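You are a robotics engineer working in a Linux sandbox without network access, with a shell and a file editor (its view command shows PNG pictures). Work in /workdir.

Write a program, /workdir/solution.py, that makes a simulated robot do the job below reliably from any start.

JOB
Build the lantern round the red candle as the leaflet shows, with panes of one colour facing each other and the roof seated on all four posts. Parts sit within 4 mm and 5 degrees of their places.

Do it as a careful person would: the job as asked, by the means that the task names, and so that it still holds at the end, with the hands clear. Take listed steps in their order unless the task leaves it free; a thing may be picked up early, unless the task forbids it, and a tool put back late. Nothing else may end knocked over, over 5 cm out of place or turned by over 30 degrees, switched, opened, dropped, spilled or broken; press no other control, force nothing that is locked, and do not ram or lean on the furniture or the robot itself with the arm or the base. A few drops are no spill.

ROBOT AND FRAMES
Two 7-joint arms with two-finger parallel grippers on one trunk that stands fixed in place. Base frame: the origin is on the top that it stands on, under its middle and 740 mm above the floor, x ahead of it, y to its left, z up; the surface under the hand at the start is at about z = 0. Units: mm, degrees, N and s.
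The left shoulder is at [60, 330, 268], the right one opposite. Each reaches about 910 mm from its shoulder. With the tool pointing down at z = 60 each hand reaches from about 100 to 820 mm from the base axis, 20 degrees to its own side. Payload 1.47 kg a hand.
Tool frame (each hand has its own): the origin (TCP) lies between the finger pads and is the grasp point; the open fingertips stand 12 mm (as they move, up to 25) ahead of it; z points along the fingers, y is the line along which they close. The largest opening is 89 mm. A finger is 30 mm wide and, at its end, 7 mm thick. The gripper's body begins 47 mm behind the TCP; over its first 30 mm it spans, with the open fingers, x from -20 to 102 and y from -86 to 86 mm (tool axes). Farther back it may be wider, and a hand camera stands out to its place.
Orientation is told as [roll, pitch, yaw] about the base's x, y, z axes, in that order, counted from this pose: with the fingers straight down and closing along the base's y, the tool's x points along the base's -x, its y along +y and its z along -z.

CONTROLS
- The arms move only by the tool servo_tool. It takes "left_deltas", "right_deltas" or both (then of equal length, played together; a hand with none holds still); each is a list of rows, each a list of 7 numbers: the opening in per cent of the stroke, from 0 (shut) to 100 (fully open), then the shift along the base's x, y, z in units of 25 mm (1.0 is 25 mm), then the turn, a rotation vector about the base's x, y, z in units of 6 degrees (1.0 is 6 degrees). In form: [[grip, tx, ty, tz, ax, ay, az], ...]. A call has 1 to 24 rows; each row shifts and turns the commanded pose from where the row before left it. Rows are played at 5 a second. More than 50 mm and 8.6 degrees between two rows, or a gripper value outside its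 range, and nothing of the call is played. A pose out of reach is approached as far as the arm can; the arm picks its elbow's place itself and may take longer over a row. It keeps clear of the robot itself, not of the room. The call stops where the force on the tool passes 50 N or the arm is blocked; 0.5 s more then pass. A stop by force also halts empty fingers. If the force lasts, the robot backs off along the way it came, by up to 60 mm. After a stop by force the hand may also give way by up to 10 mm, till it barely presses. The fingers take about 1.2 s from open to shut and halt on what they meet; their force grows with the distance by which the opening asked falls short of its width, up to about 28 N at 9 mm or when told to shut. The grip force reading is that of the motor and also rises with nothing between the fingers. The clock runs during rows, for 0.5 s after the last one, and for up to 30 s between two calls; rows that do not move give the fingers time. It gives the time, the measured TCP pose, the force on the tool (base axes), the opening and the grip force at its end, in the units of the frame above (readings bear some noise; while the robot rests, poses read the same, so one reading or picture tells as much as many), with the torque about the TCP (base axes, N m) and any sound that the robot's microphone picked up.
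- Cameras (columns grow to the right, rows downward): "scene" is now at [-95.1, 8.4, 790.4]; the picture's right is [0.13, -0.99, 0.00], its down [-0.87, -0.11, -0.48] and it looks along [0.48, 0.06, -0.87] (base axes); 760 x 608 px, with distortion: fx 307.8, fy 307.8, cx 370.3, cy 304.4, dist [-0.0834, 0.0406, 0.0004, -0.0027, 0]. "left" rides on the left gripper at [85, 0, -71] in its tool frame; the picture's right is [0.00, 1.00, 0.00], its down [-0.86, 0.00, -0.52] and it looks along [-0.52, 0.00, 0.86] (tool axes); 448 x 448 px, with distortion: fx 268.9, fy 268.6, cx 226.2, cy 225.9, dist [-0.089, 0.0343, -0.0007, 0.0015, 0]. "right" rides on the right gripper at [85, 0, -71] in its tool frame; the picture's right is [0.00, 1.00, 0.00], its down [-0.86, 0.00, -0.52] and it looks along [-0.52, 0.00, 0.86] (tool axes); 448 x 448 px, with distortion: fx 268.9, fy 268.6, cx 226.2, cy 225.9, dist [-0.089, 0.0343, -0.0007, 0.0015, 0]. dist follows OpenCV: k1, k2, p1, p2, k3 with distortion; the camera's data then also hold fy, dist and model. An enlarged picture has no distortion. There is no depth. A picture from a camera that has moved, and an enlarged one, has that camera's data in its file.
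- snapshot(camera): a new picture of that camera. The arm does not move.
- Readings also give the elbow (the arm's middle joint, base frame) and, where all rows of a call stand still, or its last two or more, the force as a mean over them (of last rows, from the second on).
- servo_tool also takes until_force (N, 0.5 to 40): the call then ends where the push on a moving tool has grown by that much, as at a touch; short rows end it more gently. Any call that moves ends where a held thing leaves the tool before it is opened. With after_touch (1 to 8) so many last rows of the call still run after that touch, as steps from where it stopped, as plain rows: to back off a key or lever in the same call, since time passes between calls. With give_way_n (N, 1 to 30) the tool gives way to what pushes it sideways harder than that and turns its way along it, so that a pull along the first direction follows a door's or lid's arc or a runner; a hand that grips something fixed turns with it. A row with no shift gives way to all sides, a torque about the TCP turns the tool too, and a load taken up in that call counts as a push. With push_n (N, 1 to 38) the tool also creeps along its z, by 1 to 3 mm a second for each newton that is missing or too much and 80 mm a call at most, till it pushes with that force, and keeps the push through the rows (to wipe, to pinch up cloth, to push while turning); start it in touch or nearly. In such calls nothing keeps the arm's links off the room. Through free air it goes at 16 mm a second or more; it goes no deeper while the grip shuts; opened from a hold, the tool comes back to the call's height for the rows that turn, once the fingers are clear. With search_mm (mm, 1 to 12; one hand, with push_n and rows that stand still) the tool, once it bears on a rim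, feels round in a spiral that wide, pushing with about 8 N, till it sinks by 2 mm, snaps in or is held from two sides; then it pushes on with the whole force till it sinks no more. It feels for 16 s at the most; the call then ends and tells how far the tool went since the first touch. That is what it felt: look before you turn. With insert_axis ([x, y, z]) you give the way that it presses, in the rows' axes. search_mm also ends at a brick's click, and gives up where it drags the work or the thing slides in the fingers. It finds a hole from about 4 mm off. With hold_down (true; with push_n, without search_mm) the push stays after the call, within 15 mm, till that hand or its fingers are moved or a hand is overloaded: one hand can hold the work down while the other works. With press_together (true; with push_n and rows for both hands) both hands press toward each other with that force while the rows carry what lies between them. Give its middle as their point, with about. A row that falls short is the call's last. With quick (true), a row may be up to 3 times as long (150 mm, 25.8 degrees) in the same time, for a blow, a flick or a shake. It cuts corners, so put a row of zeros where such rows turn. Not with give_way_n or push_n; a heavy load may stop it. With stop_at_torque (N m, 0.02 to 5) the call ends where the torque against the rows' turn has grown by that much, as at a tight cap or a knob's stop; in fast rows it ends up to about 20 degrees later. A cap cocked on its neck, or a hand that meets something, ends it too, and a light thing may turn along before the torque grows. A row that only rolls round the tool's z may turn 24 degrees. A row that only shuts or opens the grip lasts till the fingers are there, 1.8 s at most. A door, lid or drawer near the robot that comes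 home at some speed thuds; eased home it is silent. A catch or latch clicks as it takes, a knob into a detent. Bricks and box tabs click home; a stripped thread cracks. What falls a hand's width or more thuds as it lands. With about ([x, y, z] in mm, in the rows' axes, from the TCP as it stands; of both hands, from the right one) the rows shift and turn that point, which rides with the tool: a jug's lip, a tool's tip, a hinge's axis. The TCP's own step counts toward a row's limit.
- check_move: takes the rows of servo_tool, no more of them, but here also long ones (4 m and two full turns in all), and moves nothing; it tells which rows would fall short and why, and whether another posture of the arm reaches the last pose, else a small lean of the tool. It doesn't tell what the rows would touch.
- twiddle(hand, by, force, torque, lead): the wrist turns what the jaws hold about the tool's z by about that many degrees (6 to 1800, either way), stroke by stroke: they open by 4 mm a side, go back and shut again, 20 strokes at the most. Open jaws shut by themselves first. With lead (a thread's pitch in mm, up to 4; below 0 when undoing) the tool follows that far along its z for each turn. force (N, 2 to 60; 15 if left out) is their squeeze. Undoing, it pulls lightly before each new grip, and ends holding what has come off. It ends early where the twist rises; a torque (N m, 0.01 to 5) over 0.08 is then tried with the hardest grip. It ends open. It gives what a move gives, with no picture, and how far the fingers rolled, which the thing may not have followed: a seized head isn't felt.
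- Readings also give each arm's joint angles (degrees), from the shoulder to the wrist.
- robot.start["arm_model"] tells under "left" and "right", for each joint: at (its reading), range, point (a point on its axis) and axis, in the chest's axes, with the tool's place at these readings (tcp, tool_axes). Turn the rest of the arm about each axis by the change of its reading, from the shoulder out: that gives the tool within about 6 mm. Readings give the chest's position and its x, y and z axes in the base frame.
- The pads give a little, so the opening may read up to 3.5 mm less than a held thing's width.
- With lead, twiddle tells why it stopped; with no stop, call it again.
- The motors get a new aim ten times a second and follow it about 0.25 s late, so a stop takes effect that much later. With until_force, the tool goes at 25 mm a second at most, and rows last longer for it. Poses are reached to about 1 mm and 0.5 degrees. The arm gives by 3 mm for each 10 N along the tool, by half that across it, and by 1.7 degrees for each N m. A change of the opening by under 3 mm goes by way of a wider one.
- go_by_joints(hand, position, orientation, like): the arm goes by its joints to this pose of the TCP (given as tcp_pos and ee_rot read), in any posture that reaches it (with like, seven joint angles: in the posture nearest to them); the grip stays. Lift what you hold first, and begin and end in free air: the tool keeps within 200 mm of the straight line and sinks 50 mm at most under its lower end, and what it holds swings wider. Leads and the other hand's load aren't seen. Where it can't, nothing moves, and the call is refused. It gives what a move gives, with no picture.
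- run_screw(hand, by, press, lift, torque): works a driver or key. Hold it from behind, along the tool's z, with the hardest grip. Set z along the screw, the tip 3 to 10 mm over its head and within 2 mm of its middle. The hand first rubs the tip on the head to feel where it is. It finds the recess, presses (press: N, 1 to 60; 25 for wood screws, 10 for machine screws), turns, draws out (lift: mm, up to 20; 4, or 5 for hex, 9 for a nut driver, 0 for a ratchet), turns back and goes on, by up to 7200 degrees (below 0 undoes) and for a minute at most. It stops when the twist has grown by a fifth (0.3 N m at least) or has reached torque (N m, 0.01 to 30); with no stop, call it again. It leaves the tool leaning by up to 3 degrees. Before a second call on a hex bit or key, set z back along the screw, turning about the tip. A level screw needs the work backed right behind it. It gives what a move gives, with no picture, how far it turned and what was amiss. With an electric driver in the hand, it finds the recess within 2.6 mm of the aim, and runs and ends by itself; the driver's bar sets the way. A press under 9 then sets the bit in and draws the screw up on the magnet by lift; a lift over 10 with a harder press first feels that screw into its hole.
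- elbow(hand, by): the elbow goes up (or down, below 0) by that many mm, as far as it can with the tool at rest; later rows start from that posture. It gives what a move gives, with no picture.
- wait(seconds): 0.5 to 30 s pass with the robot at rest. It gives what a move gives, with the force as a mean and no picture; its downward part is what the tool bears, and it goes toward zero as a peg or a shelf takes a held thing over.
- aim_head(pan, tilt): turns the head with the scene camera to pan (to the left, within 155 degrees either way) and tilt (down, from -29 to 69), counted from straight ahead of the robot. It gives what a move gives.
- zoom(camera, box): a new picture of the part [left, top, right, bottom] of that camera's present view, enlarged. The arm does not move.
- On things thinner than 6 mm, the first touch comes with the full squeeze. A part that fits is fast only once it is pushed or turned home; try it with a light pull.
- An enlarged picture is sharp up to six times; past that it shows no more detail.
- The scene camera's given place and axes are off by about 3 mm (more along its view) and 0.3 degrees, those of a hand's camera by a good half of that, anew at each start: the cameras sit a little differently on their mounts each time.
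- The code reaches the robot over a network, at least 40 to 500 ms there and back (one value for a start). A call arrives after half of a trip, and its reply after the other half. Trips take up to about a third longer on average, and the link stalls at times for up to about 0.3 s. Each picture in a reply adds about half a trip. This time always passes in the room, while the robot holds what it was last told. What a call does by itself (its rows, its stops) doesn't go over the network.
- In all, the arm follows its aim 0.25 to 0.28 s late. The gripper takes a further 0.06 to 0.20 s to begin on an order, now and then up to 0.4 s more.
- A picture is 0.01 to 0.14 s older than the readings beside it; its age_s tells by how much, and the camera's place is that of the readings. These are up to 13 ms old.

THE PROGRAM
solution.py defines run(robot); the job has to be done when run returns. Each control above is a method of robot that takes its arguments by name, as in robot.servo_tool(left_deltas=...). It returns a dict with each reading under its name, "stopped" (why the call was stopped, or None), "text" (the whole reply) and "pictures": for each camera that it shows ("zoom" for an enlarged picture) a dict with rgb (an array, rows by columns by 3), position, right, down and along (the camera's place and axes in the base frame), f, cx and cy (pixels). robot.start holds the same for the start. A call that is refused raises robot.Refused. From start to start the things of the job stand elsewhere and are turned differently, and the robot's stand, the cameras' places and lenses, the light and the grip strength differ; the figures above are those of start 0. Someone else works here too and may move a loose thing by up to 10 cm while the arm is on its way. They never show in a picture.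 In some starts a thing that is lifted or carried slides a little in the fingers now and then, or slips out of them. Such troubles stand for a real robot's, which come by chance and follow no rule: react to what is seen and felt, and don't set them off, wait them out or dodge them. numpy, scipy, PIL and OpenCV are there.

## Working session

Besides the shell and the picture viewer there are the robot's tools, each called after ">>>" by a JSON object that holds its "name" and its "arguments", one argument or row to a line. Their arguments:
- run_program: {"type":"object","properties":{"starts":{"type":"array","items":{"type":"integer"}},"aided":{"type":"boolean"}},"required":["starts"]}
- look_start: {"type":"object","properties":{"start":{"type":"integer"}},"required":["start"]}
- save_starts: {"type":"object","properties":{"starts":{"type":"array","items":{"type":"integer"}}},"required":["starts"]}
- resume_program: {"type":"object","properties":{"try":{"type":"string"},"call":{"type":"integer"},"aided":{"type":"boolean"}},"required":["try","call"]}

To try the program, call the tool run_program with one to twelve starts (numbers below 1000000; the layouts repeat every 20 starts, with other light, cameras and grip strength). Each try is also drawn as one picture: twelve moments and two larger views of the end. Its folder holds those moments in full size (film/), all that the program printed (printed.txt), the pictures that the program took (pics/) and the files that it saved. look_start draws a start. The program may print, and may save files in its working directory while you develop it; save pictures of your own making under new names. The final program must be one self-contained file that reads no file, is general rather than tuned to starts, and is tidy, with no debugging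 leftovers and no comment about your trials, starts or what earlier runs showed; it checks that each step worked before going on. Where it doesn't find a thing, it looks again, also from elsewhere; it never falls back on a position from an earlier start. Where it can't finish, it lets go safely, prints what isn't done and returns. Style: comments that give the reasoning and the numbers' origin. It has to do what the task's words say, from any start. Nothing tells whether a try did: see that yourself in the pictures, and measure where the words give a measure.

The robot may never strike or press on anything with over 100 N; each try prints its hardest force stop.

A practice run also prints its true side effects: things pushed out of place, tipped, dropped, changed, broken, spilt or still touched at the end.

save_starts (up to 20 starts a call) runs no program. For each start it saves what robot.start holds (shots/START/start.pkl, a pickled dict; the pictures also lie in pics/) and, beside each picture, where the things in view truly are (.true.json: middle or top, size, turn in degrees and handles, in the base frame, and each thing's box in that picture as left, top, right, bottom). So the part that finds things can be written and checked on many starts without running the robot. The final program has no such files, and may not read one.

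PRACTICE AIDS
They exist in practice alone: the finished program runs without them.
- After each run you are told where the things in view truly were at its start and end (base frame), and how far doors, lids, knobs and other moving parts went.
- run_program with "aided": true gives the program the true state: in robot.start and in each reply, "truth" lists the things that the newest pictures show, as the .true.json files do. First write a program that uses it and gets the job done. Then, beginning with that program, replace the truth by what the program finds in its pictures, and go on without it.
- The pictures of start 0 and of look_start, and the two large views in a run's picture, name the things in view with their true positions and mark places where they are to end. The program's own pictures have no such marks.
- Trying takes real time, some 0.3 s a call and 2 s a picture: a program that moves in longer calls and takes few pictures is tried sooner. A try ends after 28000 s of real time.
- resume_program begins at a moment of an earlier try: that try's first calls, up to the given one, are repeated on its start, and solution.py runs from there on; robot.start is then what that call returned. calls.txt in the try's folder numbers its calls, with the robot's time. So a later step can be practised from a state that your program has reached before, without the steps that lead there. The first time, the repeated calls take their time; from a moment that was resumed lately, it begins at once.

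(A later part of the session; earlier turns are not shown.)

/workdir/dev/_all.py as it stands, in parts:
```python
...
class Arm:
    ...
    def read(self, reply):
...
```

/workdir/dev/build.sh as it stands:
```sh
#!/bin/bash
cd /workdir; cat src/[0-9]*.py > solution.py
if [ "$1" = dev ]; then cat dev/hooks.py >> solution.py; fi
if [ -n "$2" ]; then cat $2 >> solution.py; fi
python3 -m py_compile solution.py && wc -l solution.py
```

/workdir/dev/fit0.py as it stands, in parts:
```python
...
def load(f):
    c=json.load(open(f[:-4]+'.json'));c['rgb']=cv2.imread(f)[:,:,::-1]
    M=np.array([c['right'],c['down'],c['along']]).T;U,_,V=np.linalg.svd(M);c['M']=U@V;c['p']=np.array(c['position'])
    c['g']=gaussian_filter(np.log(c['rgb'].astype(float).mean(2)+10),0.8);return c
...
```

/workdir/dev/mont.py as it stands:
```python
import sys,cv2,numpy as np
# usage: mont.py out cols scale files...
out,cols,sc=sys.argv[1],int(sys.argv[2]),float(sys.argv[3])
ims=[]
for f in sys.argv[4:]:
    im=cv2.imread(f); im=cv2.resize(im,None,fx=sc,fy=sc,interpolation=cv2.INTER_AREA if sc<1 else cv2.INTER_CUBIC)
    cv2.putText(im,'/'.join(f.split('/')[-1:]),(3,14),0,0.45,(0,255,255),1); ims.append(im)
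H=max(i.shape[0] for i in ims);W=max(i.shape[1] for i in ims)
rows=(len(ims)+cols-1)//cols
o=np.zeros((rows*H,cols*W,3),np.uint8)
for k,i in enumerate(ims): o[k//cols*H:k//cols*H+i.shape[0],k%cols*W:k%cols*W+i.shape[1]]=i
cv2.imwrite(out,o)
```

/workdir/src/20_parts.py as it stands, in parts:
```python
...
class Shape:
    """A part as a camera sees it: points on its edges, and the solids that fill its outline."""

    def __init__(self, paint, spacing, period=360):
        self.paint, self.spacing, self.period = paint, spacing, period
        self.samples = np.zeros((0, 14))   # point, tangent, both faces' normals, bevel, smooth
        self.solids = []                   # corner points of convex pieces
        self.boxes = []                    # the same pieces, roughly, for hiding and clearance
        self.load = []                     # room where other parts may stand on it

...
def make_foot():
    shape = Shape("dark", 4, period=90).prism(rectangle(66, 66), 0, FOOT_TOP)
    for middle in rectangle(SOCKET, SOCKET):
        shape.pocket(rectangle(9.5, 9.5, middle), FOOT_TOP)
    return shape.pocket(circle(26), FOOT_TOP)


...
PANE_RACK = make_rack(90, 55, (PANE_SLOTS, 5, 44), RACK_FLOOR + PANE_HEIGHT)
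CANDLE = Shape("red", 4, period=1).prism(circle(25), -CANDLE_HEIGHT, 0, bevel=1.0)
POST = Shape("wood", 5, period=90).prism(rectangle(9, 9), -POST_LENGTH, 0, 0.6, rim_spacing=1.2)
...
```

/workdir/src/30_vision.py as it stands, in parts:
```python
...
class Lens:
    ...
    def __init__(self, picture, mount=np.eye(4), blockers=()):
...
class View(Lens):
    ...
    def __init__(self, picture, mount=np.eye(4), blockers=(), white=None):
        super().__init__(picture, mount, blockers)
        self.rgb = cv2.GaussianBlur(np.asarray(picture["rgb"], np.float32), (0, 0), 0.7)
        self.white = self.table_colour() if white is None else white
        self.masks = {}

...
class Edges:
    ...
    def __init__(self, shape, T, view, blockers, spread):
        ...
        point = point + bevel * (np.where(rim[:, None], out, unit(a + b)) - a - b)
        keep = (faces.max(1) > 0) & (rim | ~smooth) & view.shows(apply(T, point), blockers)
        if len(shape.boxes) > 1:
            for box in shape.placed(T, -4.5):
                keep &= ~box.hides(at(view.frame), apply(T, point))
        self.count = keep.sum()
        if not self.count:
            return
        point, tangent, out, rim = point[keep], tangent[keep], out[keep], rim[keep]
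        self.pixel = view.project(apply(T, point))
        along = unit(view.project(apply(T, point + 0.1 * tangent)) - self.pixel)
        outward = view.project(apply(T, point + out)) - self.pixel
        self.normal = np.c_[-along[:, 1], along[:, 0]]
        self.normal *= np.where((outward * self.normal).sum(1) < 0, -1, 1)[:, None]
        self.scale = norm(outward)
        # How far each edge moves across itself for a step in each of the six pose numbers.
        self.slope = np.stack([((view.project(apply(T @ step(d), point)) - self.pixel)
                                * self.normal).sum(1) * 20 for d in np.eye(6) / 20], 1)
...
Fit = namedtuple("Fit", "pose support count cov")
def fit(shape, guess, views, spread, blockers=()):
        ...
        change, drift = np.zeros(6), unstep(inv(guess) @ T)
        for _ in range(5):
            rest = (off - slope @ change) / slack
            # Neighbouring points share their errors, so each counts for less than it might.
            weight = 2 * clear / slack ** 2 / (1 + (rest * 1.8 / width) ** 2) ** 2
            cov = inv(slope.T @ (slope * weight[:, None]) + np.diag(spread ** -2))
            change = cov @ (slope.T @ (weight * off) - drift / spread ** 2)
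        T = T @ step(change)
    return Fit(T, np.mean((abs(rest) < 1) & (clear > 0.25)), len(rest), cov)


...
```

```bash
cd /workdir && cat runs/009_start11/log.txt | cut -c1-200; ls runs/009_start11 runs/009_start11/film; cat runs/009_start11/calls.txt | cut -c1-120 | tail -80
```

```text
[  0     0] >> find
[  6     9]   fit recognise foot s0.98 n344 d [-0.99 -0.1  -1.23 -0.03  0.06  0.1 ] at [343.6  31.6  -1.2] 77.1
[  7     9]   fit recognise candle s0.51 n107 d [-3.87 -3.82 -1.72 -0.06  0.26 -0.37] at [211.7  28.4  68.3] -0.4
[  8     9]   fit recognise candle s0.07 n107 d [-0.52  4.85 -0.28  0.07  0.01 -0.12] at [822.2 177.4  69.7] 5.9
[  9     9]   fit recognise post block s0.86 n192 d [-7.61  5.28  2.95 -0.24  0.15 -0.21] at [405.  287.2   2.9] 71.3
[ 10     9]   fit recognise pane block s0.90 n192 d [ 2.46  6.48  1.98 -0.14  0.02  0.38] at [ 458.6 -242.3    2. ] 87.4
[ 11     9]   fit recognise roof s0.68 n288 d [-4.22  1.72  2.48 -0.18 -0.06 -2.17] at [ 195.8 -191.    67.5] 36.3
[ 15    24]   fit calibrate foot s1.00 n305 d [0.54 0.58 0.99 0.1  0.09 0.11] at [343.1  32.3   1. ] 77.2
[ 15    24]   fit calibrate foot s1.00 n305 d [ 0.    0.02  0.03  0.06  0.05 -0.01] at [343.1  32.3   1. ] 77.2
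[ 18    27]   fit calibrate foot s1.00 n305 d [ 0.12 -0.43  0.63  0.1   0.01  0.01] at [343.6  32.3   0.6] 77.2
[ 18    27]   fit calibrate foot s1.00 n305 d [ 0.    0.01  0.01  0.02 -0.    0.  ] at [343.6  32.3   0.6] 77.2
[ 21    32]   fit calibrate foot s1.00 n260 d [-1.74  0.02  0.71  0.04 -0.02 -0.01] at [343.1  30.6   0.7] 77.2
[ 21    32]   fit calibrate foot s1.00 n260 d [ 0.    0.    0.    0.01 -0.01 -0.  ] at [343.1  30.6   0.7] 77.2
[ 24    34]   fit calibrate foot s1.00 n305 d [-0.56 -0.39  0.88  0.   -0.03  0.01] at [343.4  30.    0.9] 77.2
[ 24    34]   fit calibrate foot s1.00 n305 d [ 0.   -0.    0.01 -0.   -0.01 -0.  ] at [343.4  30.    0.9] 77.2
[ 27    38]   fit calibrate foot s1.00 n260 d [-0.63  2.1   0.99 -0.04  0.14  0.02] at [341.2  29.8   1. ] 77.2
[ 27    38]   fit calibrate foot s1.00 n260 d [-0.02 -0.   -0.01 -0.01  0.11  0.  ] at [341.2  29.8   1. ] 77.2
[ 30    41]   fit calibrate foot s0.98 n305 d [ 0.49 -0.45  1.11  0.05  0.23 -0.01] at [341.8  30.2   1.1] 77.2
[ 30    41]   fit calibrate foot s0.98 n305 d [-0.02 -0.01  0.04  0.01  0.07  0.01] at [341.8  30.2   1.1] 77.2
[ 30    41] CAL 6 [-1.26 -0.72  0.68 -0.03  0.   -0.12] [342.32  31.26   0.  ] 77.32 misfit 2.1
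[ 36    51]   fit calibrate foot s0.99 n305 d [ 0.77 -0.87 -2.22 -0.11  0.28 -0.21] at [343.3  31.8  -2.2] 77.1
[ 36    51]   fit calibrate foot s0.99 n305 d [-0.06  0.02  0.09 -0.1   0.19 -0.03] at [343.3  31.8  -2.1] 77.1
[ 39    55]   fit calibrate foot s0.98 n305 d [ 0.71 -0.07 -2.62 -0.05  0.25  0.03] at [343.5  32.4  -2.6] 77.1
[ 39    55]   fit calibrate foot s0.99 n305 d [-0.01 -0.    0.01 -0.02  0.04 -0.  ] at [343.5  32.4  -2.6] 77.1
[ 42    59]   fit calibrate foot s1.00 n260 d [ 0.16  2.09 -2.17 -0.18  0.01 -0.01] at [341.5  33.   -2.2] 77.1
[ 42    59]   fit calibrate foot s1.00 n260 d [-0.01 -0.02  0.02 -0.1   0.02 -0.01] at [341.5  33.   -2.2] 77.1
[ 45    61]   fit calibrate foot s0.99 n305 d [ 0.12  0.38 -2.52 -0.19  0.04  0.06] at [341.2  33.2  -2.5] 77.1
[ 45    61]   fit calibrate foot s0.99 n305 d [-0.01 -0.01  0.02 -0.04  0.02  0.  ] at [341.2  33.2  -2.5] 77.1
[ 48    65]   fit calibrate foot s1.00 n260 d [-1.83  0.76 -2.29  0.03 -0.05 -0.  ] at [340.1  31.6  -2.3] 77.1
[ 48    65]   fit calibrate foot s1.00 n260 d [ 0.    0.   -0.01  0.02 -0.02 -0.  ] at [340.1  31.6  -2.3] 77.1
[ 51    68]   fit calibrate foot s0.95 n305 d [ 0.02 -0.22 -2.31 -0.08 -0.03  0.01] at [340.3  31.6  -2.3] 77.2
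[ 51    68]   fit calibrate foot s0.95 n305 d [ 0.   -0.01  0.01 -0.02 -0.01 -0.  ] at [340.3  31.6  -2.3] 77.2
[ 51    68] CAL 6 [ 0.02 -0.68 -2.95 -0.13  0.17 -0.05] [341.77  31.71   0.  ] 77.26 misfit 2.2
[ 51    68] >> place_candle
[ 51    68] >> find
[ 55    74]   fit recognise candle s0.51 n106 d [-4.29 -3.58 -1.8  -0.02  0.27 -0.15] at [211.8  28.4  68.2] 4.4
[ 56    74]   fit recognise candle s0.06 n107 d [-1.14 -7.57 -4.57 -0.07 -0.03  0.19] at [821.4 161.6  65.4] -8.8
[ 56    74] >> aim_head 35
[ 59    78]   fit recognise candle s0.50 n107 d [-3.39 -0.54 -1.35 -0.07  0.18 -0.53] at [211.4  28.1  68.6] 5.5
[ 60    78]   fit recognise candle s0.12 n107 d [-2.35 -3.99 -2.98 -0.    0.03  0.01] at [818.9 167.8  67. ] 3.0
[ 60    78] >> aim_head -35
[ 63    81]   fit recognise candle s0.54 n107 d [-3.66 -1.14 -2.31  0.01  0.3  -0.06] at [212.4  28.7  67.7] -0.1
[ 64    81]   fit recognise candle s0.05 n107 d [-1.57 -6.59 -4.45 -0.06  0.01  0.17] at [824.3 173.4  65.6] -5.8
[ 64    81] >> aim_head 0
[ 67    85]   fit recognise candle s0.50 n107 d [-3.18 -4.   -2.1  -0.06  0.27 -0.08] at [211.9  28.5  67.9] -6.1
[ 68    85]   fit recognise candle s0.09 n107 d [-3.49 -0.68 -4.05  0.01  0.04 -0.06] at [816.2 178.3  66. ] -0.1
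[ 72    88]   fit recognise candle s0.75 n59 d [-3.47  2.79  0.74  0.06 -0.03  0.33] at [208.4  26.5  70.7] -5.7
[ 73    88]   plan right [208.  26.  62.] -120 [342.  32.  78.] -120
[ 76    95]   fit refresh candle s0.51 n103 d [ 1.68  1.58 -0.   -0.    0.   -1.13] at [210.2  27.9  70. ] -6.8
Traceback (most recent call last):
  File "solution.py", line 1443, in run
    try: _run0(_Spy(robot))
         ~~~~~^^^^^^^^^^^^^
  File "solution.py", line 1374, in run
    Builder(robot).build()
    ~~~~~~~~~~~~~~~~~~~~^^
  File "solution.py", line 1356, in build
    self.place_candle()
    ~~~~~~~~~~~~~~~~~^^
  File "solution.py", line 1424, in g
    r = f(s, *a, **k)
  File "solution.py", line 1178, in place_candle
    self.take(arm, CANDLE, plan.pick, sight)
    ~~~~~~~~~^^^^^^^^^^^^^^^^^^^^^^^^^^^^^^^
  File "solution.py", line 1059, in take
    part = sight()
  File "solution.py", line 1175, in sight
    self.refresh(arm, CANDLE, 5)
    ~~~~~~~~~~~~^^^^^^^^^^^^^^^^
  File "solution.py", line 975, in refresh
    raise Moved(shape)
<run_path>.Moved: the candle isn't where it was

[ 76    95] END
runs/009_start11:
calls.txt
film
film.png
fit_006_001_recognise_foot.jpg
fit_007_002_recognise_candle.jpg
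fit_008_003_recognise_candle.jpg
fit_009_004_recognise_postblock.jpg
fit_010_005_recognise_paneblock.jpg
fit_011_006_recognise_roof.jpg
fit_015_007_calibrate_foot.jpg
fit_015_008_calibrate_foot.jpg
fit_018_009_calibrate_foot.jpg
fit_018_010_calibrate_foot.jpg
fit_021_011_calibrate_foot.jpg
fit_021_012_calibrate_foot.jpg
fit_024_013_calibrate_foot.jpg
fit_024_014_calibrate_foot.jpg
fit_027_015_calibrate_foot.jpg
fit_027_016_calibrate_foot.jpg
fit_030_017_calibrate_foot.jpg
fit_030_018_calibrate_foot.jpg
fit_036_019_calibrate_foot.jpg
fit_036_020_calibrate_foot.jpg
fit_039_021_calibrate_foot.jpg
fit_039_022_calibrate_foot.jpg
fit_042_023_calibrate_foot.jpg
fit_042_024_calibrate_foot.jpg
fit_045_025_calibrate_foot.jpg
fit_045_026_calibrate_foot.jpg
fit_048_027_calibrate_foot.jpg
fit_048_028_calibrate_foot.jpg
fit_051_029_calibrate_foot.jpg
fit_051_030_calibrate_foot.jpg
fit_055_031_recognise_candle.jpg
fit_056_032_recognise_candle.jpg
fit_059_033_recognise_candle.jpg
fit_060_034_recognise_candle.jpg
fit_063_035_recognise_candle.jpg
fit_064_036_recognise_candle.jpg
fit_067_037_recognise_candle.jpg
fit_068_038_recognise_candle.jpg
fit_072_039_recognise_candle.jpg
fit_076_040_refresh_candle.jpg
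log.txt
pics
printed.txt
solution.py

runs/009_start11/film:
00_0s.png
01_9s.png
02_16s.png
03_32s.png
04_38s.png
05_53s.png
06_59s.png
07_74s.png
08_74s.png
09_82s.png
10_85s.png
11_95s.png
1 0.9 s check_move
2 4.7 s servo_tool
3 5.0 s check_move
4 8.9 s servo_tool
5 9.2 s snapshot
6 15.4 s zoom
7 16.4 s zoom
8 17.1 s zoom
9 18.0 s zoom
10 18.9 s zoom
11 19.6 s zoom
12 20.2 s check_move
13 24.2 s servo_tool
14 24.6 s snapshot
15 25.0 s zoom
16 25.6 s check_move
17 27.2 s servo_tool
18 27.5 s zoom
19 28.3 s check_move
20 31.6 s servo_tool
21 31.8 s zoom
22 32.5 s check_move
23 34.1 s servo_tool
24 34.5 s zoom
25 35.3 s check_move
26 38.3 s servo_tool
27 38.6 s zoom
28 39.2 s check_move
29 40.9 s servo_tool
30 41.1 s zoom
31 42.4 s check_move
32 47.4 s servo_tool
33 47.7 s check_move
34 51.1 s servo_tool
35 51.4 s snapshot
36 51.8 s zoom
37 52.8 s check_move
38 54.6 s servo_tool
39 54.9 s zoom
40 55.6 s check_move
41 58.6 s servo_tool
42 58.9 s zoom
43 59.6 s check_move
44 61.2 s servo_tool
45 61.5 s zoom
46 62.3 s check_move
47 65.4 s servo_tool
48 65.7 s zoom
49 66.3 s check_move
50 67.9 s servo_tool
51 68.2 s zoom
52 69.1 s check_move
53 74.1 s servo_tool
54 74.4 s snapshot
55 75.0 s zoom
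56 75.5 s zoom
57 77.5 s aim_head
58 77.8 s snapshot
59 78.4 s zoom
60 78.9 s zoom
61 81.2 s aim_head
62 81.5 s snapshot
63 82.1 s zoom
64 82.6 s zoom
65 84.7 s aim_head
66 85.0 s snapshot
67 85.5 s zoom
68 86.1 s zoom
69 86.7 s check_move
70 88.5 s servo_tool
71 88.7 s snapshot
72 89.2 s zoom
73 89.9 s check_move
74 90.2 s check_move
75 94.8 s servo_tool
76 95.1 s zoom
```

```bash
cd /workdir/runs/009_start11 && python3 ../../dev/mont.py ../../dev/a.png 3 1 fit_007* fit_072* fit_076* fit_011* fit_009* fit_010*; ls pics | tail -30; python3 -c "
import json;d=json.load(open('/workdir/shots/11/pics/000_scene.true.json'));print(d)" | cut -c1-3000
```

```text
064_scene.json
064_scene.png
065_zoom.json
065_zoom.png
066_zoom.json
066_zoom.png
068_scene.json
068_scene.png
069_zoom.json
069_zoom.png
070_zoom.json
070_zoom.png
072_scene.json
072_scene.png
073_zoom.json
073_zoom.png
074_zoom.json
074_zoom.png
076_scene.json
076_scene.png
077_zoom.json
077_zoom.png
078_zoom.json
078_zoom.png
081_right.json
081_right.png
082_zoom.json
082_zoom.png
087_zoom.json
087_zoom.png
{'time_s': 0.0, 'things': [{'name': 'lantern foot', 'centre': [342.0, 32.0, 12.0], 'size': [132.0, 132.0, 24.0], 'yaw': 77.0, 'tilt': 0, 'foot_top_z': [0.0, 24.0], 'box': [339, 269, 397, 322]}, {'name': 'pillar candle', 'centre': [210.0, 29.0, 40.0], 'size': [50.0, 50.0, 79.0], 'yaw': -71.0, 'tilt': 0, 'foot_top_z': [0.0, 79.0], 'box': [357, 321, 376, 348]}, {'name': 'grooved post', 'centre': [432.0, 367.0, 83.0], 'size': [18.0, 18.0, 150.0], 'yaw': 71.0, 'tilt': 0, 'foot_top_z': [8.0, 158.0], 'box': [239, 229, 263, 265]}, {'name': 'grooved post', 'centre': [414.0, 315.0, 83.0], 'size': [18.0, 18.0, 150.0], 'yaw': 161.0, 'tilt': 0, 'foot_top_z': [8.0, 158.0], 'box': [256, 235, 278, 270]}, {'name': 'grooved post',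 'centre': [397.0, 263.0, 83.0], 'size': [18.0, 18.0, 150.0], 'yaw': -19.0, 'tilt': 0, 'foot_top_z': [8.0, 158.0], 'box': [275, 241, 295, 276]}, {'name': 'grooved post', 'centre': [379.0, 211.0, 83.0], 'size': [18.0, 18.0, 150.0], 'yaw': 161.0, 'tilt': 0, 'foot_top_z': [8.0, 158.0], 'box': [293, 247, 311, 281]}, {'name': 'amber pane', 'centre': [462.0, -178.0, 68.0], 'size': [85.0, 3.0, 120.0], 'yaw': -3.0, 'tilt': 2, 'foot_top_z': [8.0, 128.0], 'box': [439, 228, 449, 273]}, {'name': 'frosted pane', 'centre': [460.0, -222.0, 68.0], 'size': [85.0, 3.0, 120.0], 'yaw': -3.0, 'tilt': 2, 'foot_top_z': [8.0, 128.0], 'box': [453, 229, 466, 274]}, {'name': 'amber pane', 'centre': [456.0, -310.0, 68.0], 'size': [85.0, 3.0, 120.0], 'yaw': -3.0, 'tilt': 2, 'foot_top_z': [8.0, 128.0], 'box': [482, 233, 498, 277]}, {'name': 'frosted pane', 'centre': [458.0, -262.0, 68.0], 'size': [85.0, 3.0, 120.0], 'yaw': -3.0, 'tilt': 2, 'foot_top_z': [8.0, 128.0], 'box': [467, 230, 479, 276]}, {'name': 'lantern roof', 'centre': [196.0, -191.0, 33.0], 'size': [132.0, 132.0, 65.0], 'yaw': -54.0, 'tilt': 0, 'foot_top_z': [0.0, 65.0], 'box': [414, 315, 484, 383]}, {'name': 'pane block', 'centre': [459.0, -242.0, 15.0], 'size': [180.0, 110.0, 30.0], 'yaw': -93.0, 'tilt': 0, 'foot_top_z': [0.0, 30.0], 'box': [430, 246, 493, 286]}, {'name': 'post block', 'centre': [405.0, 289.0, 15.0], 'size': [220.0, 70.0, 30.0], 'yaw': -109.0, 'tilt': 0, 'foot_top_z': [0.0, 30.0], 'box': [245, 250, 322, 296]}, {'name': 'leaflet', 'centre': [601.0, 82.0, 133.0], 'size': [420.0, 193.0, 265.0], 'yaw': -91.0, 'tilt': 0, 'foot_top_z': [0.0, 265.0], 'box': [287, 144, 436, 255]}, {'name': 'wooden lid', 'centre': [638.0, 420.0, 79.0], 'size': [74.0, 74.0, 17.0], 'yaw': -96.0, 'tilt': 0, 'foot_top_z': [70.0, 87.0], 'box': [240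, 189, 264, 207]}, {'name': 'candle', 'centre': [638.0, 420.0, 40.0], 'size': [72.0, 72.0, 79.0], 'yaw': -96.0, 'tilt': 0, 'foot_top_z': [0.0, 79.0], 'box': [242, 198, 270, 223]}]}
```

View /workdir/dev/a.png

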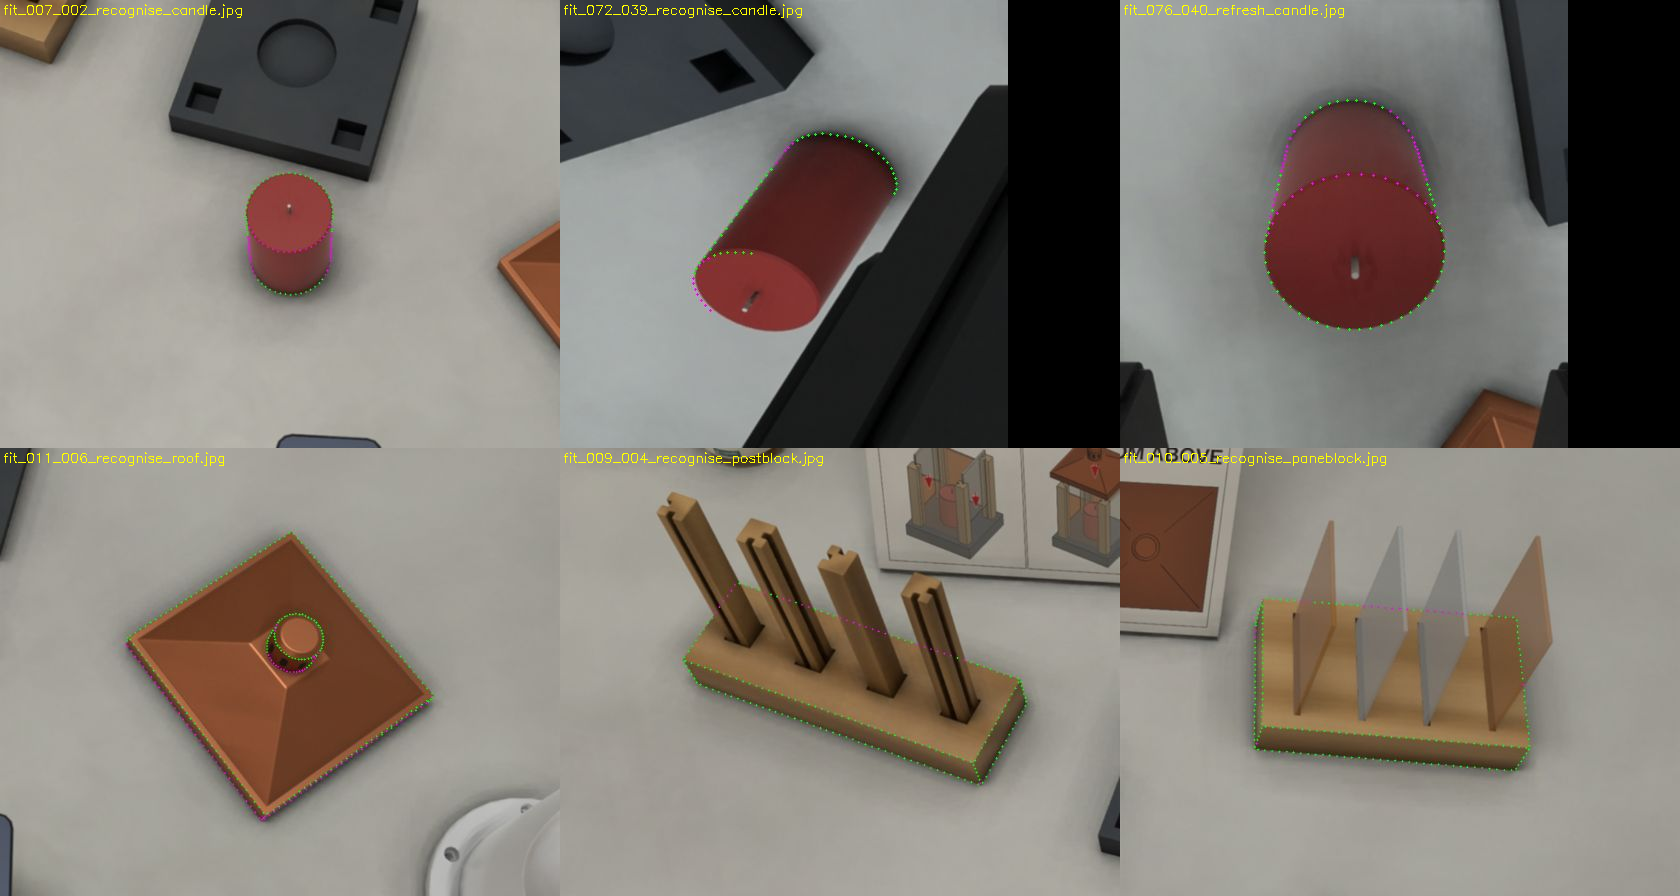

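```bash
cd /workdir/runs/009_start11 && ls pics | grep png | tr '\n' ' '; ls -la --time-style=full-iso . pics | awk '{print $7, $9}' | sort | sed -n '1,4p;$p'; cat printed.txt | tail -5; python3 - <<'E'
import json
print(json.load(open('pics/087_zoom.json')))
E
```

```text
000_left.png 000_right.png 000_scene.png 006_scene.png 007_zoom.png 009_zoom.png 010_zoom.png 011_zoom.png 012_zoom.png 013_zoom.png 017_right.png 018_zoom.png 021_zoom.png 025_zoom.png 028_zoom.png 032_zoom.png 035_zoom.png 041_left.png 042_zoom.png 046_zoom.png 050_zoom.png 053_zoom.png 057_zoom.png 060_zoom.png 064_scene.png 065_zoom.png 066_zoom.png 068_scene.png 069_zoom.png 070_zoom.png 072_scene.png 073_zoom.png 074_zoom.png 076_scene.png 077_zoom.png 078_zoom.png 081_right.png 082_zoom.png 087_zoom.png  
 
 
 
17:47:46.447246013 ..
    raise Moved(shape)
<run_path>.Moved: the candle isn't where it was

[ 76    95] END

{'position': [249.3, 99.9, 214.0], 'right': [0.8673, -0.4978, 0.0022], 'down': [-0.4253, -0.7386, 0.5231], 'along': [-0.2589, -0.4547, -0.8522], 'f': 595.1, 'cx': 223.8, 'cy': 275.6, 'age_s': 0.018}
```

```bash
cd /workdir && python3 - <<'E'
import re
def sub(f,a,b,n=1):
    s=open(f).read(); assert s.count(a)>=1,(f,a); open(f,'w').write(s.replace(a,b) if n==0 else s.replace(a,b,n))
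V='src/30_vision.py'
sub(V,"""        point, tangent, out, rim = point[keep], tangent[keep], out[keep], rim[keep]
""","""        point, tangent, out, rim, smooth = (n[keep] for n in (point, tangent, out, rim, smooth))
        # An edge between two faces of one colour may not show, nor a curved face's shiny flank.
        self.due = np.where(rim & ~smooth, 1.0, shape.inner)
""")
sub(V,"""    return Fit(T, np.mean((abs(rest) < 1) & (clear > 0.25)), len(rest), cov)""",
"""    due = np.concatenate([e.due for e in edges])
    return Fit(T, np.average((abs(rest) < 1) & (clear > 0.25), weights=due), len(rest), cov)""")
P='src/20_parts.py'
sub(P,"""    def __init__(self, paint, spacing, period=360):
        self.paint, self.spacing, self.period = paint, spacing, period
""","""    def __init__(self, paint, spacing, period=360, inner=0.5):
        self.paint, self.spacing, self.period = paint, spacing, period
        self.inner = inner                 # how surely edges within the outline show
""")
sub(P,'Shape("dark", 4, period=90)','Shape("dark", 4, period=90, inner=1)')
sub(P,'Shape("red", 4, period=1)','Shape("red", 4, period=1, inner=0.1)')
E
cat >> dev/hooks.py <<'E'
E
dev/build.sh dev
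```

```text
1453 solution.py
```

>>> {"name": "run_program", "arguments": {
  "starts": [11,1],
  "aided": false
}}

```text
start 11: the program ran to its end; ended at 213 s after 139 calls; force stops 0; side effects: ln post2 is still touched; picture: runs/010_start11/film.png
truly, at the start (base frame, mm): lantern foot middle [342.0, 32.0, 12.0], turned 77.0 degrees; pillar candle middle [210.0, 29.0, 40.0], turned -71.0 degrees; grooved post middle [432.0, 367.0, 83.0], turned 71.0 degrees; grooved post middle [414.0, 315.0, 83.0], turned 161.0 degrees; grooved post middle [397.0, 263.0, 83.0], turned -19.0 degrees; grooved post middle [379.0, 211.0, 83.0], turned 161.0 degrees; amber pane middle [462.0, -178.0, 68.0], turned -3.0 degrees; frosted pane middle [460.0, -222.0, 68.0], turned -3.0 degrees; amber pane middle [456.0, -310.0, 68.0], turned -3.0 degrees; frosted pane middle [458.0, -262.0, 68.0], turned -3.0 degrees; lantern roof middle [196.0, -191.0, 33.0], turned -54.0 degrees; pane block middle [459.0, -242.0, 15.0], turned -93.0 degrees; post block middle [405.0, 289.0, 15.0], turned -109.0 degrees; leaflet middle [601.0, 82.0, 133.0], turned -91.0 degrees; wooden lid middle [638.0, 420.0, 79.0], turned -96.0 degrees; candle middle [638.0, 420.0, 40.0], turned -96.0 degrees
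truly, at the end (base frame, mm): lantern foot middle [342.0, 32.0, 12.0], turned 77.0 degrees; pillar candle middle [341.0, 32.0, 56.0], turned -70.0 degrees; grooved post middle [432.0, 367.0, 83.0], turned 71.0 degrees; grooved post middle [414.0, 315.0, 83.0], turned 161.0 degrees; grooved post middle [285.0, -4.0, 85.0], turned -13.0 degrees; grooved post middle [399.0, 68.0, 83.0], turned 167.0 degrees; amber pane middle [462.0, -178.0, 68.0], turned -3.0 degrees; frosted pane middle [460.0, -222.0, 68.0], turned -3.0 degrees; amber pane middle [456.0, -310.0, 68.0], turned -3.0 degrees; frosted pane middle [458.0, -262.0, 68.0], turned -3.0 degrees; lantern roof middle [196.0, -191.0, 33.0], turned -54.0 degrees; pane block middle [459.0, -242.0, 15.0], turned -93.0 degrees; leaflet middle [601.0, 82.0, 133.0], turned -91.0 degrees; post block middle [406.0, 289.0, 15.0], turned -109.0 degrees
  File "solution.py", line 1362, in build
    self.place_post()
    ~~~~~~~~~~~~~~~^^
  File "solution.py", line 1428, in g
    r = f(s, *a, **k)
  File "solution.py", line 1235, in place_post
    self.set_down(arm, goal)
    ~~~~~~~~~~~~~^^^^^^^^^^^
  File "solution.py", line 1161, in set_down
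    raise Trouble(f"the {name} sticks {high:.0f} mm above its place")
<run_path>.Trouble: the post sticks 3 mm above its place

[139   213] END

start 1: the program ran to its end; ended at 280 s after 226 calls; force stops 0; side effects: ln post1 is still touched; picture: runs/010_start1/film.png
truly, at the start (base frame, mm): lantern foot middle [238.0, -70.0, 12.0], turned -34.0 degrees; pillar candle middle [258.0, 91.0, 40.0], turned 104.0 degrees; grooved post middle [416.0, 308.0, 83.0], turned 95.0 degrees; grooved post middle [421.0, 254.0, 83.0], turned -175.0 degrees; grooved post middle [426.0, 199.0, 83.0], turned 5.0 degrees; grooved post middle [431.0, 144.0, 83.0], turned -175.0 degrees; amber pane middle [430.0, -264.0, 68.0], turned 5.0 degrees; frosted pane middle [434.0, -308.0, 68.0], turned 5.0 degrees; amber pane middle [442.0, -396.0, 68.0], turned 5.0 degrees; frosted pane middle [438.0, -348.0, 68.0], turned 5.0 degrees; lantern roof middle [213.0, -287.0, 33.0], turned 56.0 degrees; pane block middle [436.0, -328.0, 15.0], turned -85.0 degrees; post block middle [424.0, 226.0, 15.0], turned -85.0 degrees; leaflet middle [623.0, -19.0, 133.0], turned -93.0 degrees; wooden lid middle [638.0, 370.0, 79.0], turned -96.0 degrees
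truly, at the end (base frame, mm): lantern foot middle [238.0, -70.0, 12.0], turned -34.0 degrees; pillar candle middle [238.0, -70.0, 56.0], turned 101.0 degrees; grooved post middle [416.0, 308.0, 83.0], turned 95.0 degrees; grooved post middle [225.0, -3.0, 85.0], turned -124.0 degrees; grooved post middle [171.0, -83.0, 83.0], turned -34.0 degrees; grooved post middle [304.0, -57.0, 83.0], turned 146.0 degrees; amber pane middle [430.0, -264.0, 68.0], turned 5.0 degrees; frosted pane middle [434.0, -308.0, 68.0], turned 5.0 degrees; amber pane middle [442.0, -396.0, 68.0], turned 5.0 degrees; frosted pane middle [438.0, -348.0, 68.0], turned 5.0 degrees; lantern roof middle [213.0, -287.0, 33.0], turned 56.0 degrees; post block middle [424.0, 226.0, 15.0], turned -85.0 degrees; leaflet middle [623.0, -19.0, 133.0], turned -93.0 degrees; pane block middle [436.0, -328.0, 15.0], turned -85.0 degrees
  File "solution.py", line 1362, in build
    self.place_post()
    ~~~~~~~~~~~~~~~^^
  File "solution.py", line 1428, in g
    r = f(s, *a, **k)
  File "solution.py", line 1235, in place_post
    self.set_down(arm, goal)
    ~~~~~~~~~~~~~^^^^^^^^^^^
  File "solution.py", line 1161, in set_down
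    raise Trouble(f"the {name} sticks {high:.0f} mm above its place")
<run_path>.Trouble: the post sticks 2 mm above its place

[226   280] END
```

```bash
cd /workdir; sed -n '/place_candle/,$p' runs/010_start1/log.txt | cut -c1-170;  sed -n '/place_candle/,$p' runs/010_start11/log.txt | cut -c1-170
```

```text
[ 50    57] >> place_candle
[ 51    57]   plan left [255.  95.  62.] 0 [236. -69.  78.] 0
[ 55    65]   fit refresh candle s0.88 n103 d [ 1.96 -1.79 -0.   -0.   -0.   -0.06] at [256.8  92.6  70. ] -5.9
[ 57    66]   fit refresh candle s0.92 n103 d [ 0.36  0.14 -0.    0.   -0.   -1.5 ] at [257.1  92.7  70. ] -7.4
[ 64    79]   fit refresh foot s0.98 n249 d [ 0.71 -0.38 -0.   -0.    0.    0.03] at [236.9 -68.6  -0. ] 56.2
[ 66    81]   fit check_hold candle s0.97 n93 d [-0.84  0.95 -3.71  0.15 -0.5   0.  ] at [236.3 -68.5 110.7] -7.4
[ 66    81]   hold [ 0.02  1.05  4.79  0.12 -0.5  -7.15] w 49.3
[ 67    81]   fit refresh foot s0.87 n204 d [-0.16 -0.12  0.    0.   -0.   -0.02] at [236.9 -68.8   0. ] 56.2
[ 70    86]   enter True [ 0.1   0.25 -4.11] F [ 0.2 -0.6 -1.4]
[ 71    88]   let go candle top at [237.37 -69.47  86.69] on foot [-0.28 -0.71 86.69] tilt 0.3 F [0.  0.9 1. ]
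[ 73    92] >> place_post
[ 76    95]   fit refresh post block s0.73 n172 d [-0.77 -3.6   0.    0.   -0.    0.41] at [422.4 227.6   0. ] 95.2
[ 77    95]   fit sight_post post s0.82 n102 d [-0.49 -0.27 -0.22 -0.11 -0.06 -0.03] at [430.2 145.  157.8] 95.2
[ 78    95]   plan left [430. 145. 151.] 95 [304. -56. 149.] 56
[ 81    99]   fit sight_post post s0.82 n76 d [ 0.55 -0.48 -0.25 -0.02  0.09  0.11] at [429.6 145.4 157.5] -174.7
[ 83   100]   fit sight_post post s0.87 n74 d [-0.06 -0.18  0.17  0.27  0.05 -0.2 ] at [429.6 145.6 157.7] -174.9
[ 90   114]   fit refresh foot s1.00 n213 d [-0.2  0.7  0.   0.  -0.   0. ] at [236.2 -68.6   0. ] 56.2
[ 93   116]   fit check_hold post s0.49 n110 d [ 0.99  1.16  2.38 -0.2  -0.71 -0.11] at [302.8 -56.1 196.1] 146.5
[ 93   116]   fit check_hold post s0.36 n135 d [ 0.22  9.59 -4.67  3.85 -0.06  0.08] at [298.8 -63.6 189. ] 146.7
[ 93   116]   hold [-9.54  0.22  2.43  0.06  3.85  0.08] w 18.0
[ 94   116]   fit refresh foot s0.99 n179 d [-0.21 -0.51  0.    0.   -0.   -0.  ] at [236.5 -69.1   0. ] 56.2
[ 97   122]   miss [-0.8   0.94]
[100   126]   miss [-1.1   0.04]
[103   129]   miss [-0.38  1.41]
[106   133]   miss [-0.6   0.31]
[109   137]   miss [-0.1   0.64]
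[112   140]   miss [-0.35 -0.25]
[115   144]   miss [0.15 0.08]
[116   145]   enter False [ 1.7  -0.63  9.2 ] F [ 0.4 -0.3  0.5]
[119   146]   fit check_hold post s0.36 n141 d [-0.12 -1.59 -0.84 -0.83 -0.04  0.06] at [303.8 -53.1 197.9] 146.2
[119   146]   fit check_hold post s0.93 n118 d [ 0.84 -9.35 -7.09 -5.25 -0.64  0.01] at [307.3 -46.1 191.6] 146.2
[119   146]   hold [-0.7   1.08 -5.27  0.7  -1.39  0.07] w 18.0
[120   146]   fit refresh foot s1.00 n157 d [ 0.07  0.09  0.    0.   -0.   -0.03] at [236.5 -69.    0. ] 56.2
[123   152]   miss [-0.31 -0.56]
[126   156]   miss [ 0.16 -0.45]
[129   159]   enter True [ 0.78 -0.52 -3.86] F [ 0.5 -0.3  0.4]
[131   163]   let go post top at [302.78 -56.41 157.24] on foot [ 47.3  -48.1  157.24] tilt 0.2 F [0.1 0.  0.1]
[133   166] >> place_post
[136   169]   fit refresh post block s0.78 n116 d [ 0.32 -0.65  0.   -0.    0.    0.24] at [423. 228.   0.] 95.4
[137   169]   fit sight_post post s0.71 n176 d [-0.96  0.84 -0.13  0.02 -0.12 -1.88] at [424.9 199.6 157.9] 93.5
[138   169]   plan left [425. 200. 151.] 94 [170. -82. 149.] 56
[141   171]   fit sight_post post s0.77 n78 d [ 0.13  1.02 -0.24 -0.18  0.28  1.6 ] at [425.  200.6 157.6] 5.2
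[143   173]   fit sight_post post s0.87 n74 d [-0.24 -0.07 -0.04 -0.36 -0.07  0.19] at [424.7 200.5 157.6] 5.3
[151   189]   fit refresh foot s1.00 n181 d [ 0.82  0.57 -0.    0.    0.    0.01] at [236.5 -68.    0. ] 56.2
[154   191]   fit check_hold post s0.91 n110 d [-1.28 -1.05  0.26  0.05 -0.02 -0.01] at [167.  -84.5 193.2] -34.1
[154   191]   hold [-1.14  1.28  6.25 -0.02 -0.05 -0.01] w 18.1
[155   191]   fit refresh foot s0.99 n145 d [-0.26 -0.62 -0.    0.   -0.   -0.03] at [236.9 -68.5   0. ] 56.2
[157   196]   miss [0.3  0.53]
[160   200]   enter True [-0.19  0.47 -3.55] F [0.8 0.3 0.4]
[162   204]   let go post top at [169.7  -83.5  157.75] on foot [-49.83  47.46 157.75] tilt 0.6 F [-0.2 -0.4 -0.1]
[164   207] >> place_post
[167   211]   fit refresh post block s0.89 n96 d [-0.55  0.51  0.   -0.   -0.   -0.11] at [422.6 227.4   0. ] 95.3
[168   211]   fit sight_post post s0.75 n180 d [-0.46  0.08 -0.42 -0.03 -0.23 -1.6 ] at [420.  254.3 157.6] 93.7
[169   211]   plan left [420. 254. 151.] 94 [224.  -2. 149.] 146
[172   213]   fit sight_post post s0.86 n77 d [ 0.15 -0.61 -0.07  0.05  0.14  1.46] at [419.8 254.9 157.5] -174.8
[174   215]   fit sight_post post s0.86 n74 d [-0.19 -0.14  0.3   0.18 -0.04 -0.09] at [420.  255.1 157.8] -174.9
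[182   230]   fit refresh foot s1.00 n154 d [-0.53  0.03  0.    0.    0.    0.04] at [236.5 -68.9   0. ] 56.2
[185   232]   fit check_hold post s0.73 n135 d [ 0.1   0.26 -0.57  0.2   0.19 -0.06] at [221.5  -1.2 192.5] -124.1
[185   232]   hold [ 0.48  0.1   7.05 -0.19  0.2  -0.06] w 18.1
[186   232]   fit refresh foot s0.99 n130 d [-0.27 -0.74  0.    0.    0.   -0.  ] at [237.  -69.6   0. ] 56.2
[189   238]   miss [-0.13  1.34]
[192   241]   miss [ 0.17 -0.02]
[195   245]   miss [-0.8   0.28]
[198   248]   miss [-0.13 -0.3 ]
[201   252]   miss [0.26 0.15]
[204   255]   miss [-0.13  0.01]
[207   258]   miss [ 0.17 -0.22]
[208   259]   enter False [ 0.56 -0.24  2.55] F [-0.6  1.  -0.5]
[211   260]   fit check_hold post s0.77 n135 d [ 0.23 -0.01 -0.18 -0.08 -0.17 -0.07] at [224.5  -3.4 191.7] -123.6
[211   260]   hold [ 0.49  0.33  6.87 -0.03  0.12 -0.13] w 18.1
[212   260]   fit refresh foot s0.96 n122 d [-0.24  0.24  0.    0.    0.    0.02] at [236.7 -69.7   0. ] 56.2
[216   266]   miss [ 0.3  -0.05]
[219   269]   enter True [-0.39 -0.28 -3.23] F [0.1 0.9 0.3]
Traceback (most recent call last):
  File "solution.py", line 1447, in run
    try: _run0(_Spy(robot))
         ~~~~~^^^^^^^^^^^^^
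  File "solution.py", line 1378, in run
    Builder(robot).build()
    ~~~~~~~~~~~~~~~~~~~~^^
  File "solution.py", line 1362, in build
    self.place_post()
    ~~~~~~~~~~~~~~~^^
  File "solution.py", line 1428, in g
    r = f(s, *a, **k)
  File "solution.py", line 1235, in place_post
    self.set_down(arm, goal)
    ~~~~~~~~~~~~~^^^^^^^^^^^
  File "solution.py", line 1161, in set_down
    raise Trouble(f"the {name} sticks {high:.0f} mm above its place")
<run_path>.Trouble: the post sticks 2 mm above its place

[226   280] END
[ 50    67] >> place_candle
[ 51    67]   plan left [212.  28.  62.] 20 [342.  32.  78.] 20
[ 55    76]   fit refresh candle s0.76 n104 d [-1.87  0.22  0.    0.    0.    0.96] at [209.9  28.7  70. ] 0.6
[ 57    78]   fit refresh candle s0.80 n103 d [ 0.34  0.04  0.    0.    0.   -1.87] at [210.2  28.7  70. ] -1.3
[ 64    91]   fit refresh foot s0.88 n254 d [ 0.06 -0.02 -0.    0.    0.    0.01] at [341.8  31.7  -0. ] 77.3
[ 66    94]   fit check_hold candle s0.97 n103 d [-1.42 -0.53  0.16  0.26 -0.82  0.  ] at [337.4  32.3 115.6] -0.8
[ 66    94]   hold [ -2.41   0.01   7.66   0.11  -0.86 -21.07] w 50.0
[ 67    94]   fit refresh foot s0.78 n205 d [-0.03  0.04  0.    0.   -0.    0.  ] at [341.7  31.7   0. ] 77.3
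[ 70   102]   miss [-0.49 -0.96]
[ 73   106]   enter True [-0.23  1.04 -4.7 ] F [ 0.3 -0.3 -0.9]
[ 74   108]   let go candle top at [341.34  31.63  86.4 ] on foot [-0.15  0.35 86.4 ] tilt 0.2 F [2.2 0.3 0.3]
[ 76   112] >> place_post
[ 79   116]   fit refresh post block s0.72 n172 d [ 1.2   0.01  0.    0.   -0.    0.26] at [405.4 288.4   0. ] 71.6
[ 80   116]   fit sight_post post s0.75 n180 d [ 0.5   0.14 -0.04 -0.02  0.19  0.14] at [379.4 210.6 158. ] 71.7
[ 81   116]   plan left [379. 211. 151.] 252 [399.  68. 149.] 257
[ 85   125]   fit sight_post post s0.83 n78 d [-0.35  1.14 -0.04  0.13 -0.08 -0.09] at [379.3 209.4 157.9] 161.6
[ 87   127]   fit sight_post post s0.80 n74 d [-0.18 -0.32  0.18  0.09 -0.02  0.33] at [379.6 209.7 158.1] 161.9
[ 94   141]   fit refresh foot s0.90 n204 d [-1.03  0.1   0.    0.    0.   -0.02] at [341.4  30.7   0. ] 77.3
[ 97   144]   fit check_hold post s0.71 n114 d [-0.45  0.94 -0.42 -0.6  -0.27 -0.03] at [400.4  65.8 192.9] 167.4
[ 97   144]   hold [ 0.76  0.45  7.78 -0.27  0.6  -0.03] w 18.0
[ 98   144]   fit refresh foot s0.86 n163 d [ 0.44 -0.05  0.    0.    0.   -0.02] at [341.5  31.1   0. ] 77.2
[101   151]   enter True [ 0.1  -0.54 -3.51] F [ 0.3 -0.1 -1.1]
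[103   155]   let go post top at [398.54  66.22 157.89] on foot [ 46.83 -47.84 157.89] tilt 0.2 F [-0.6  0.3  0.5]
[105   159] >> place_post
[108   161]   fit refresh post block s0.94 n85 d [-0.91  0.02  0.    0.    0.   -0.01] at [405.1 287.5   0. ] 71.5
[109   161]   fit sight_post post s0.81 n103 d [ 0.92 -0.27 -0.02  0.05  0.19  0.1 ] at [397.  262.2 158. ] 71.6
[110   161]   plan left [397. 262. 151.] 72 [284.  -5. 149.] 77
[113   168]   fit sight_post post s0.77 n80 d [-0.22  0.99 -0.29 -0.25  0.21 -0.16] at [397.1 263.2 157.7] -18.5
[115   170]   fit sight_post post s0.80 n76 d [-0.14  0.25  0.03 -0.15 -0.5   0.14] at [397.  263.5 157.7] -18.4
[123   187]   fit refresh foot s0.99 n177 d [ 1.06  0.05 -0.    0.    0.    0.04] at [341.7  32.2   0. ] 77.3
[126   190]   fit check_hold post s0.94 n113 d [ 0.45 -0.24  0.91 -0.14  0.23  0.09] at [284.5  -5.9 195.2] -12.7
[126   190]   hold [-0.3  -0.45  7.23  0.23  0.14  0.09] w 17.8
[127   190]   fit refresh foot s0.99 n148 d [ 0.26 -0.16  0.   -0.   -0.   -0.02] at [341.9  32.4   0. ] 77.2
[129   196]   miss [-0.25  0.06]
[132   200]   enter True [-0.09  0.21 -4.97] F [ 0.2 -1.4 -0.1]
Traceback (most recent call last):
  File "solution.py", line 1447, in run
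    try: _run0(_Spy(robot))
         ~~~~~^^^^^^^^^^^^^
  File "solution.py", line 1378, in run
    Builder(robot).build()
    ~~~~~~~~~~~~~~~~~~~~^^
  File "solution.py", line 1362, in build
    self.place_post()
    ~~~~~~~~~~~~~~~^^
  File "solution.py", line 1428, in g
    r = f(s, *a, **k)
  File "solution.py", line 1235, in place_post
    self.set_down(arm, goal)
    ~~~~~~~~~~~~~^^^^^^^^^^^
  File "solution.py", line 1161, in set_down
    raise Trouble(f"the {name} sticks {high:.0f} mm above its place")
<run_path>.Trouble: the post sticks 3 mm above its place

[139   213] END
```

```bash
cd /workdir/runs/010_start1 && ls fit_0[6-9]* fit_1* | tr '\n' ' '; python3 ../../dev/mont.py ../../dev/a.png 2 1 fit_093* fit_119*_check* fit_185* fit_186* fit_066* fit_083*
```

```text
fit_064_032_refresh_foot.jpg fit_066_033_check_hold_candle.jpg fit_067_034_refresh_foot.jpg fit_076_035_refresh_postblock.jpg fit_077_036_sight_post_post.jpg fit_081_037_sight_post_post.jpg fit_083_038_sight_post_post.jpg fit_090_039_refresh_foot.jpg fit_093_040_check_hold_post.jpg fit_093_041_check_hold_post.jpg fit_094_042_refresh_foot.jpg fit_119_043_check_hold_post.jpg fit_119_044_check_hold_post.jpg fit_120_045_refresh_foot.jpg fit_136_046_refresh_postblock.jpg fit_137_047_sight_post_post.jpg fit_141_048_sight_post_post.jpg fit_143_049_sight_post_post.jpg fit_151_050_refresh_foot.jpg fit_154_051_check_hold_post.jpg fit_155_052_refresh_foot.jpg fit_167_053_refresh_postblock.jpg fit_168_054_sight_post_post.jpg fit_172_055_sight_post_post.jpg fit_174_056_sight_post_post.jpg fit_182_057_refresh_foot.jpg fit_185_058_check_hold_post.jpg fit_186_059_refresh_foot.jpg 
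```

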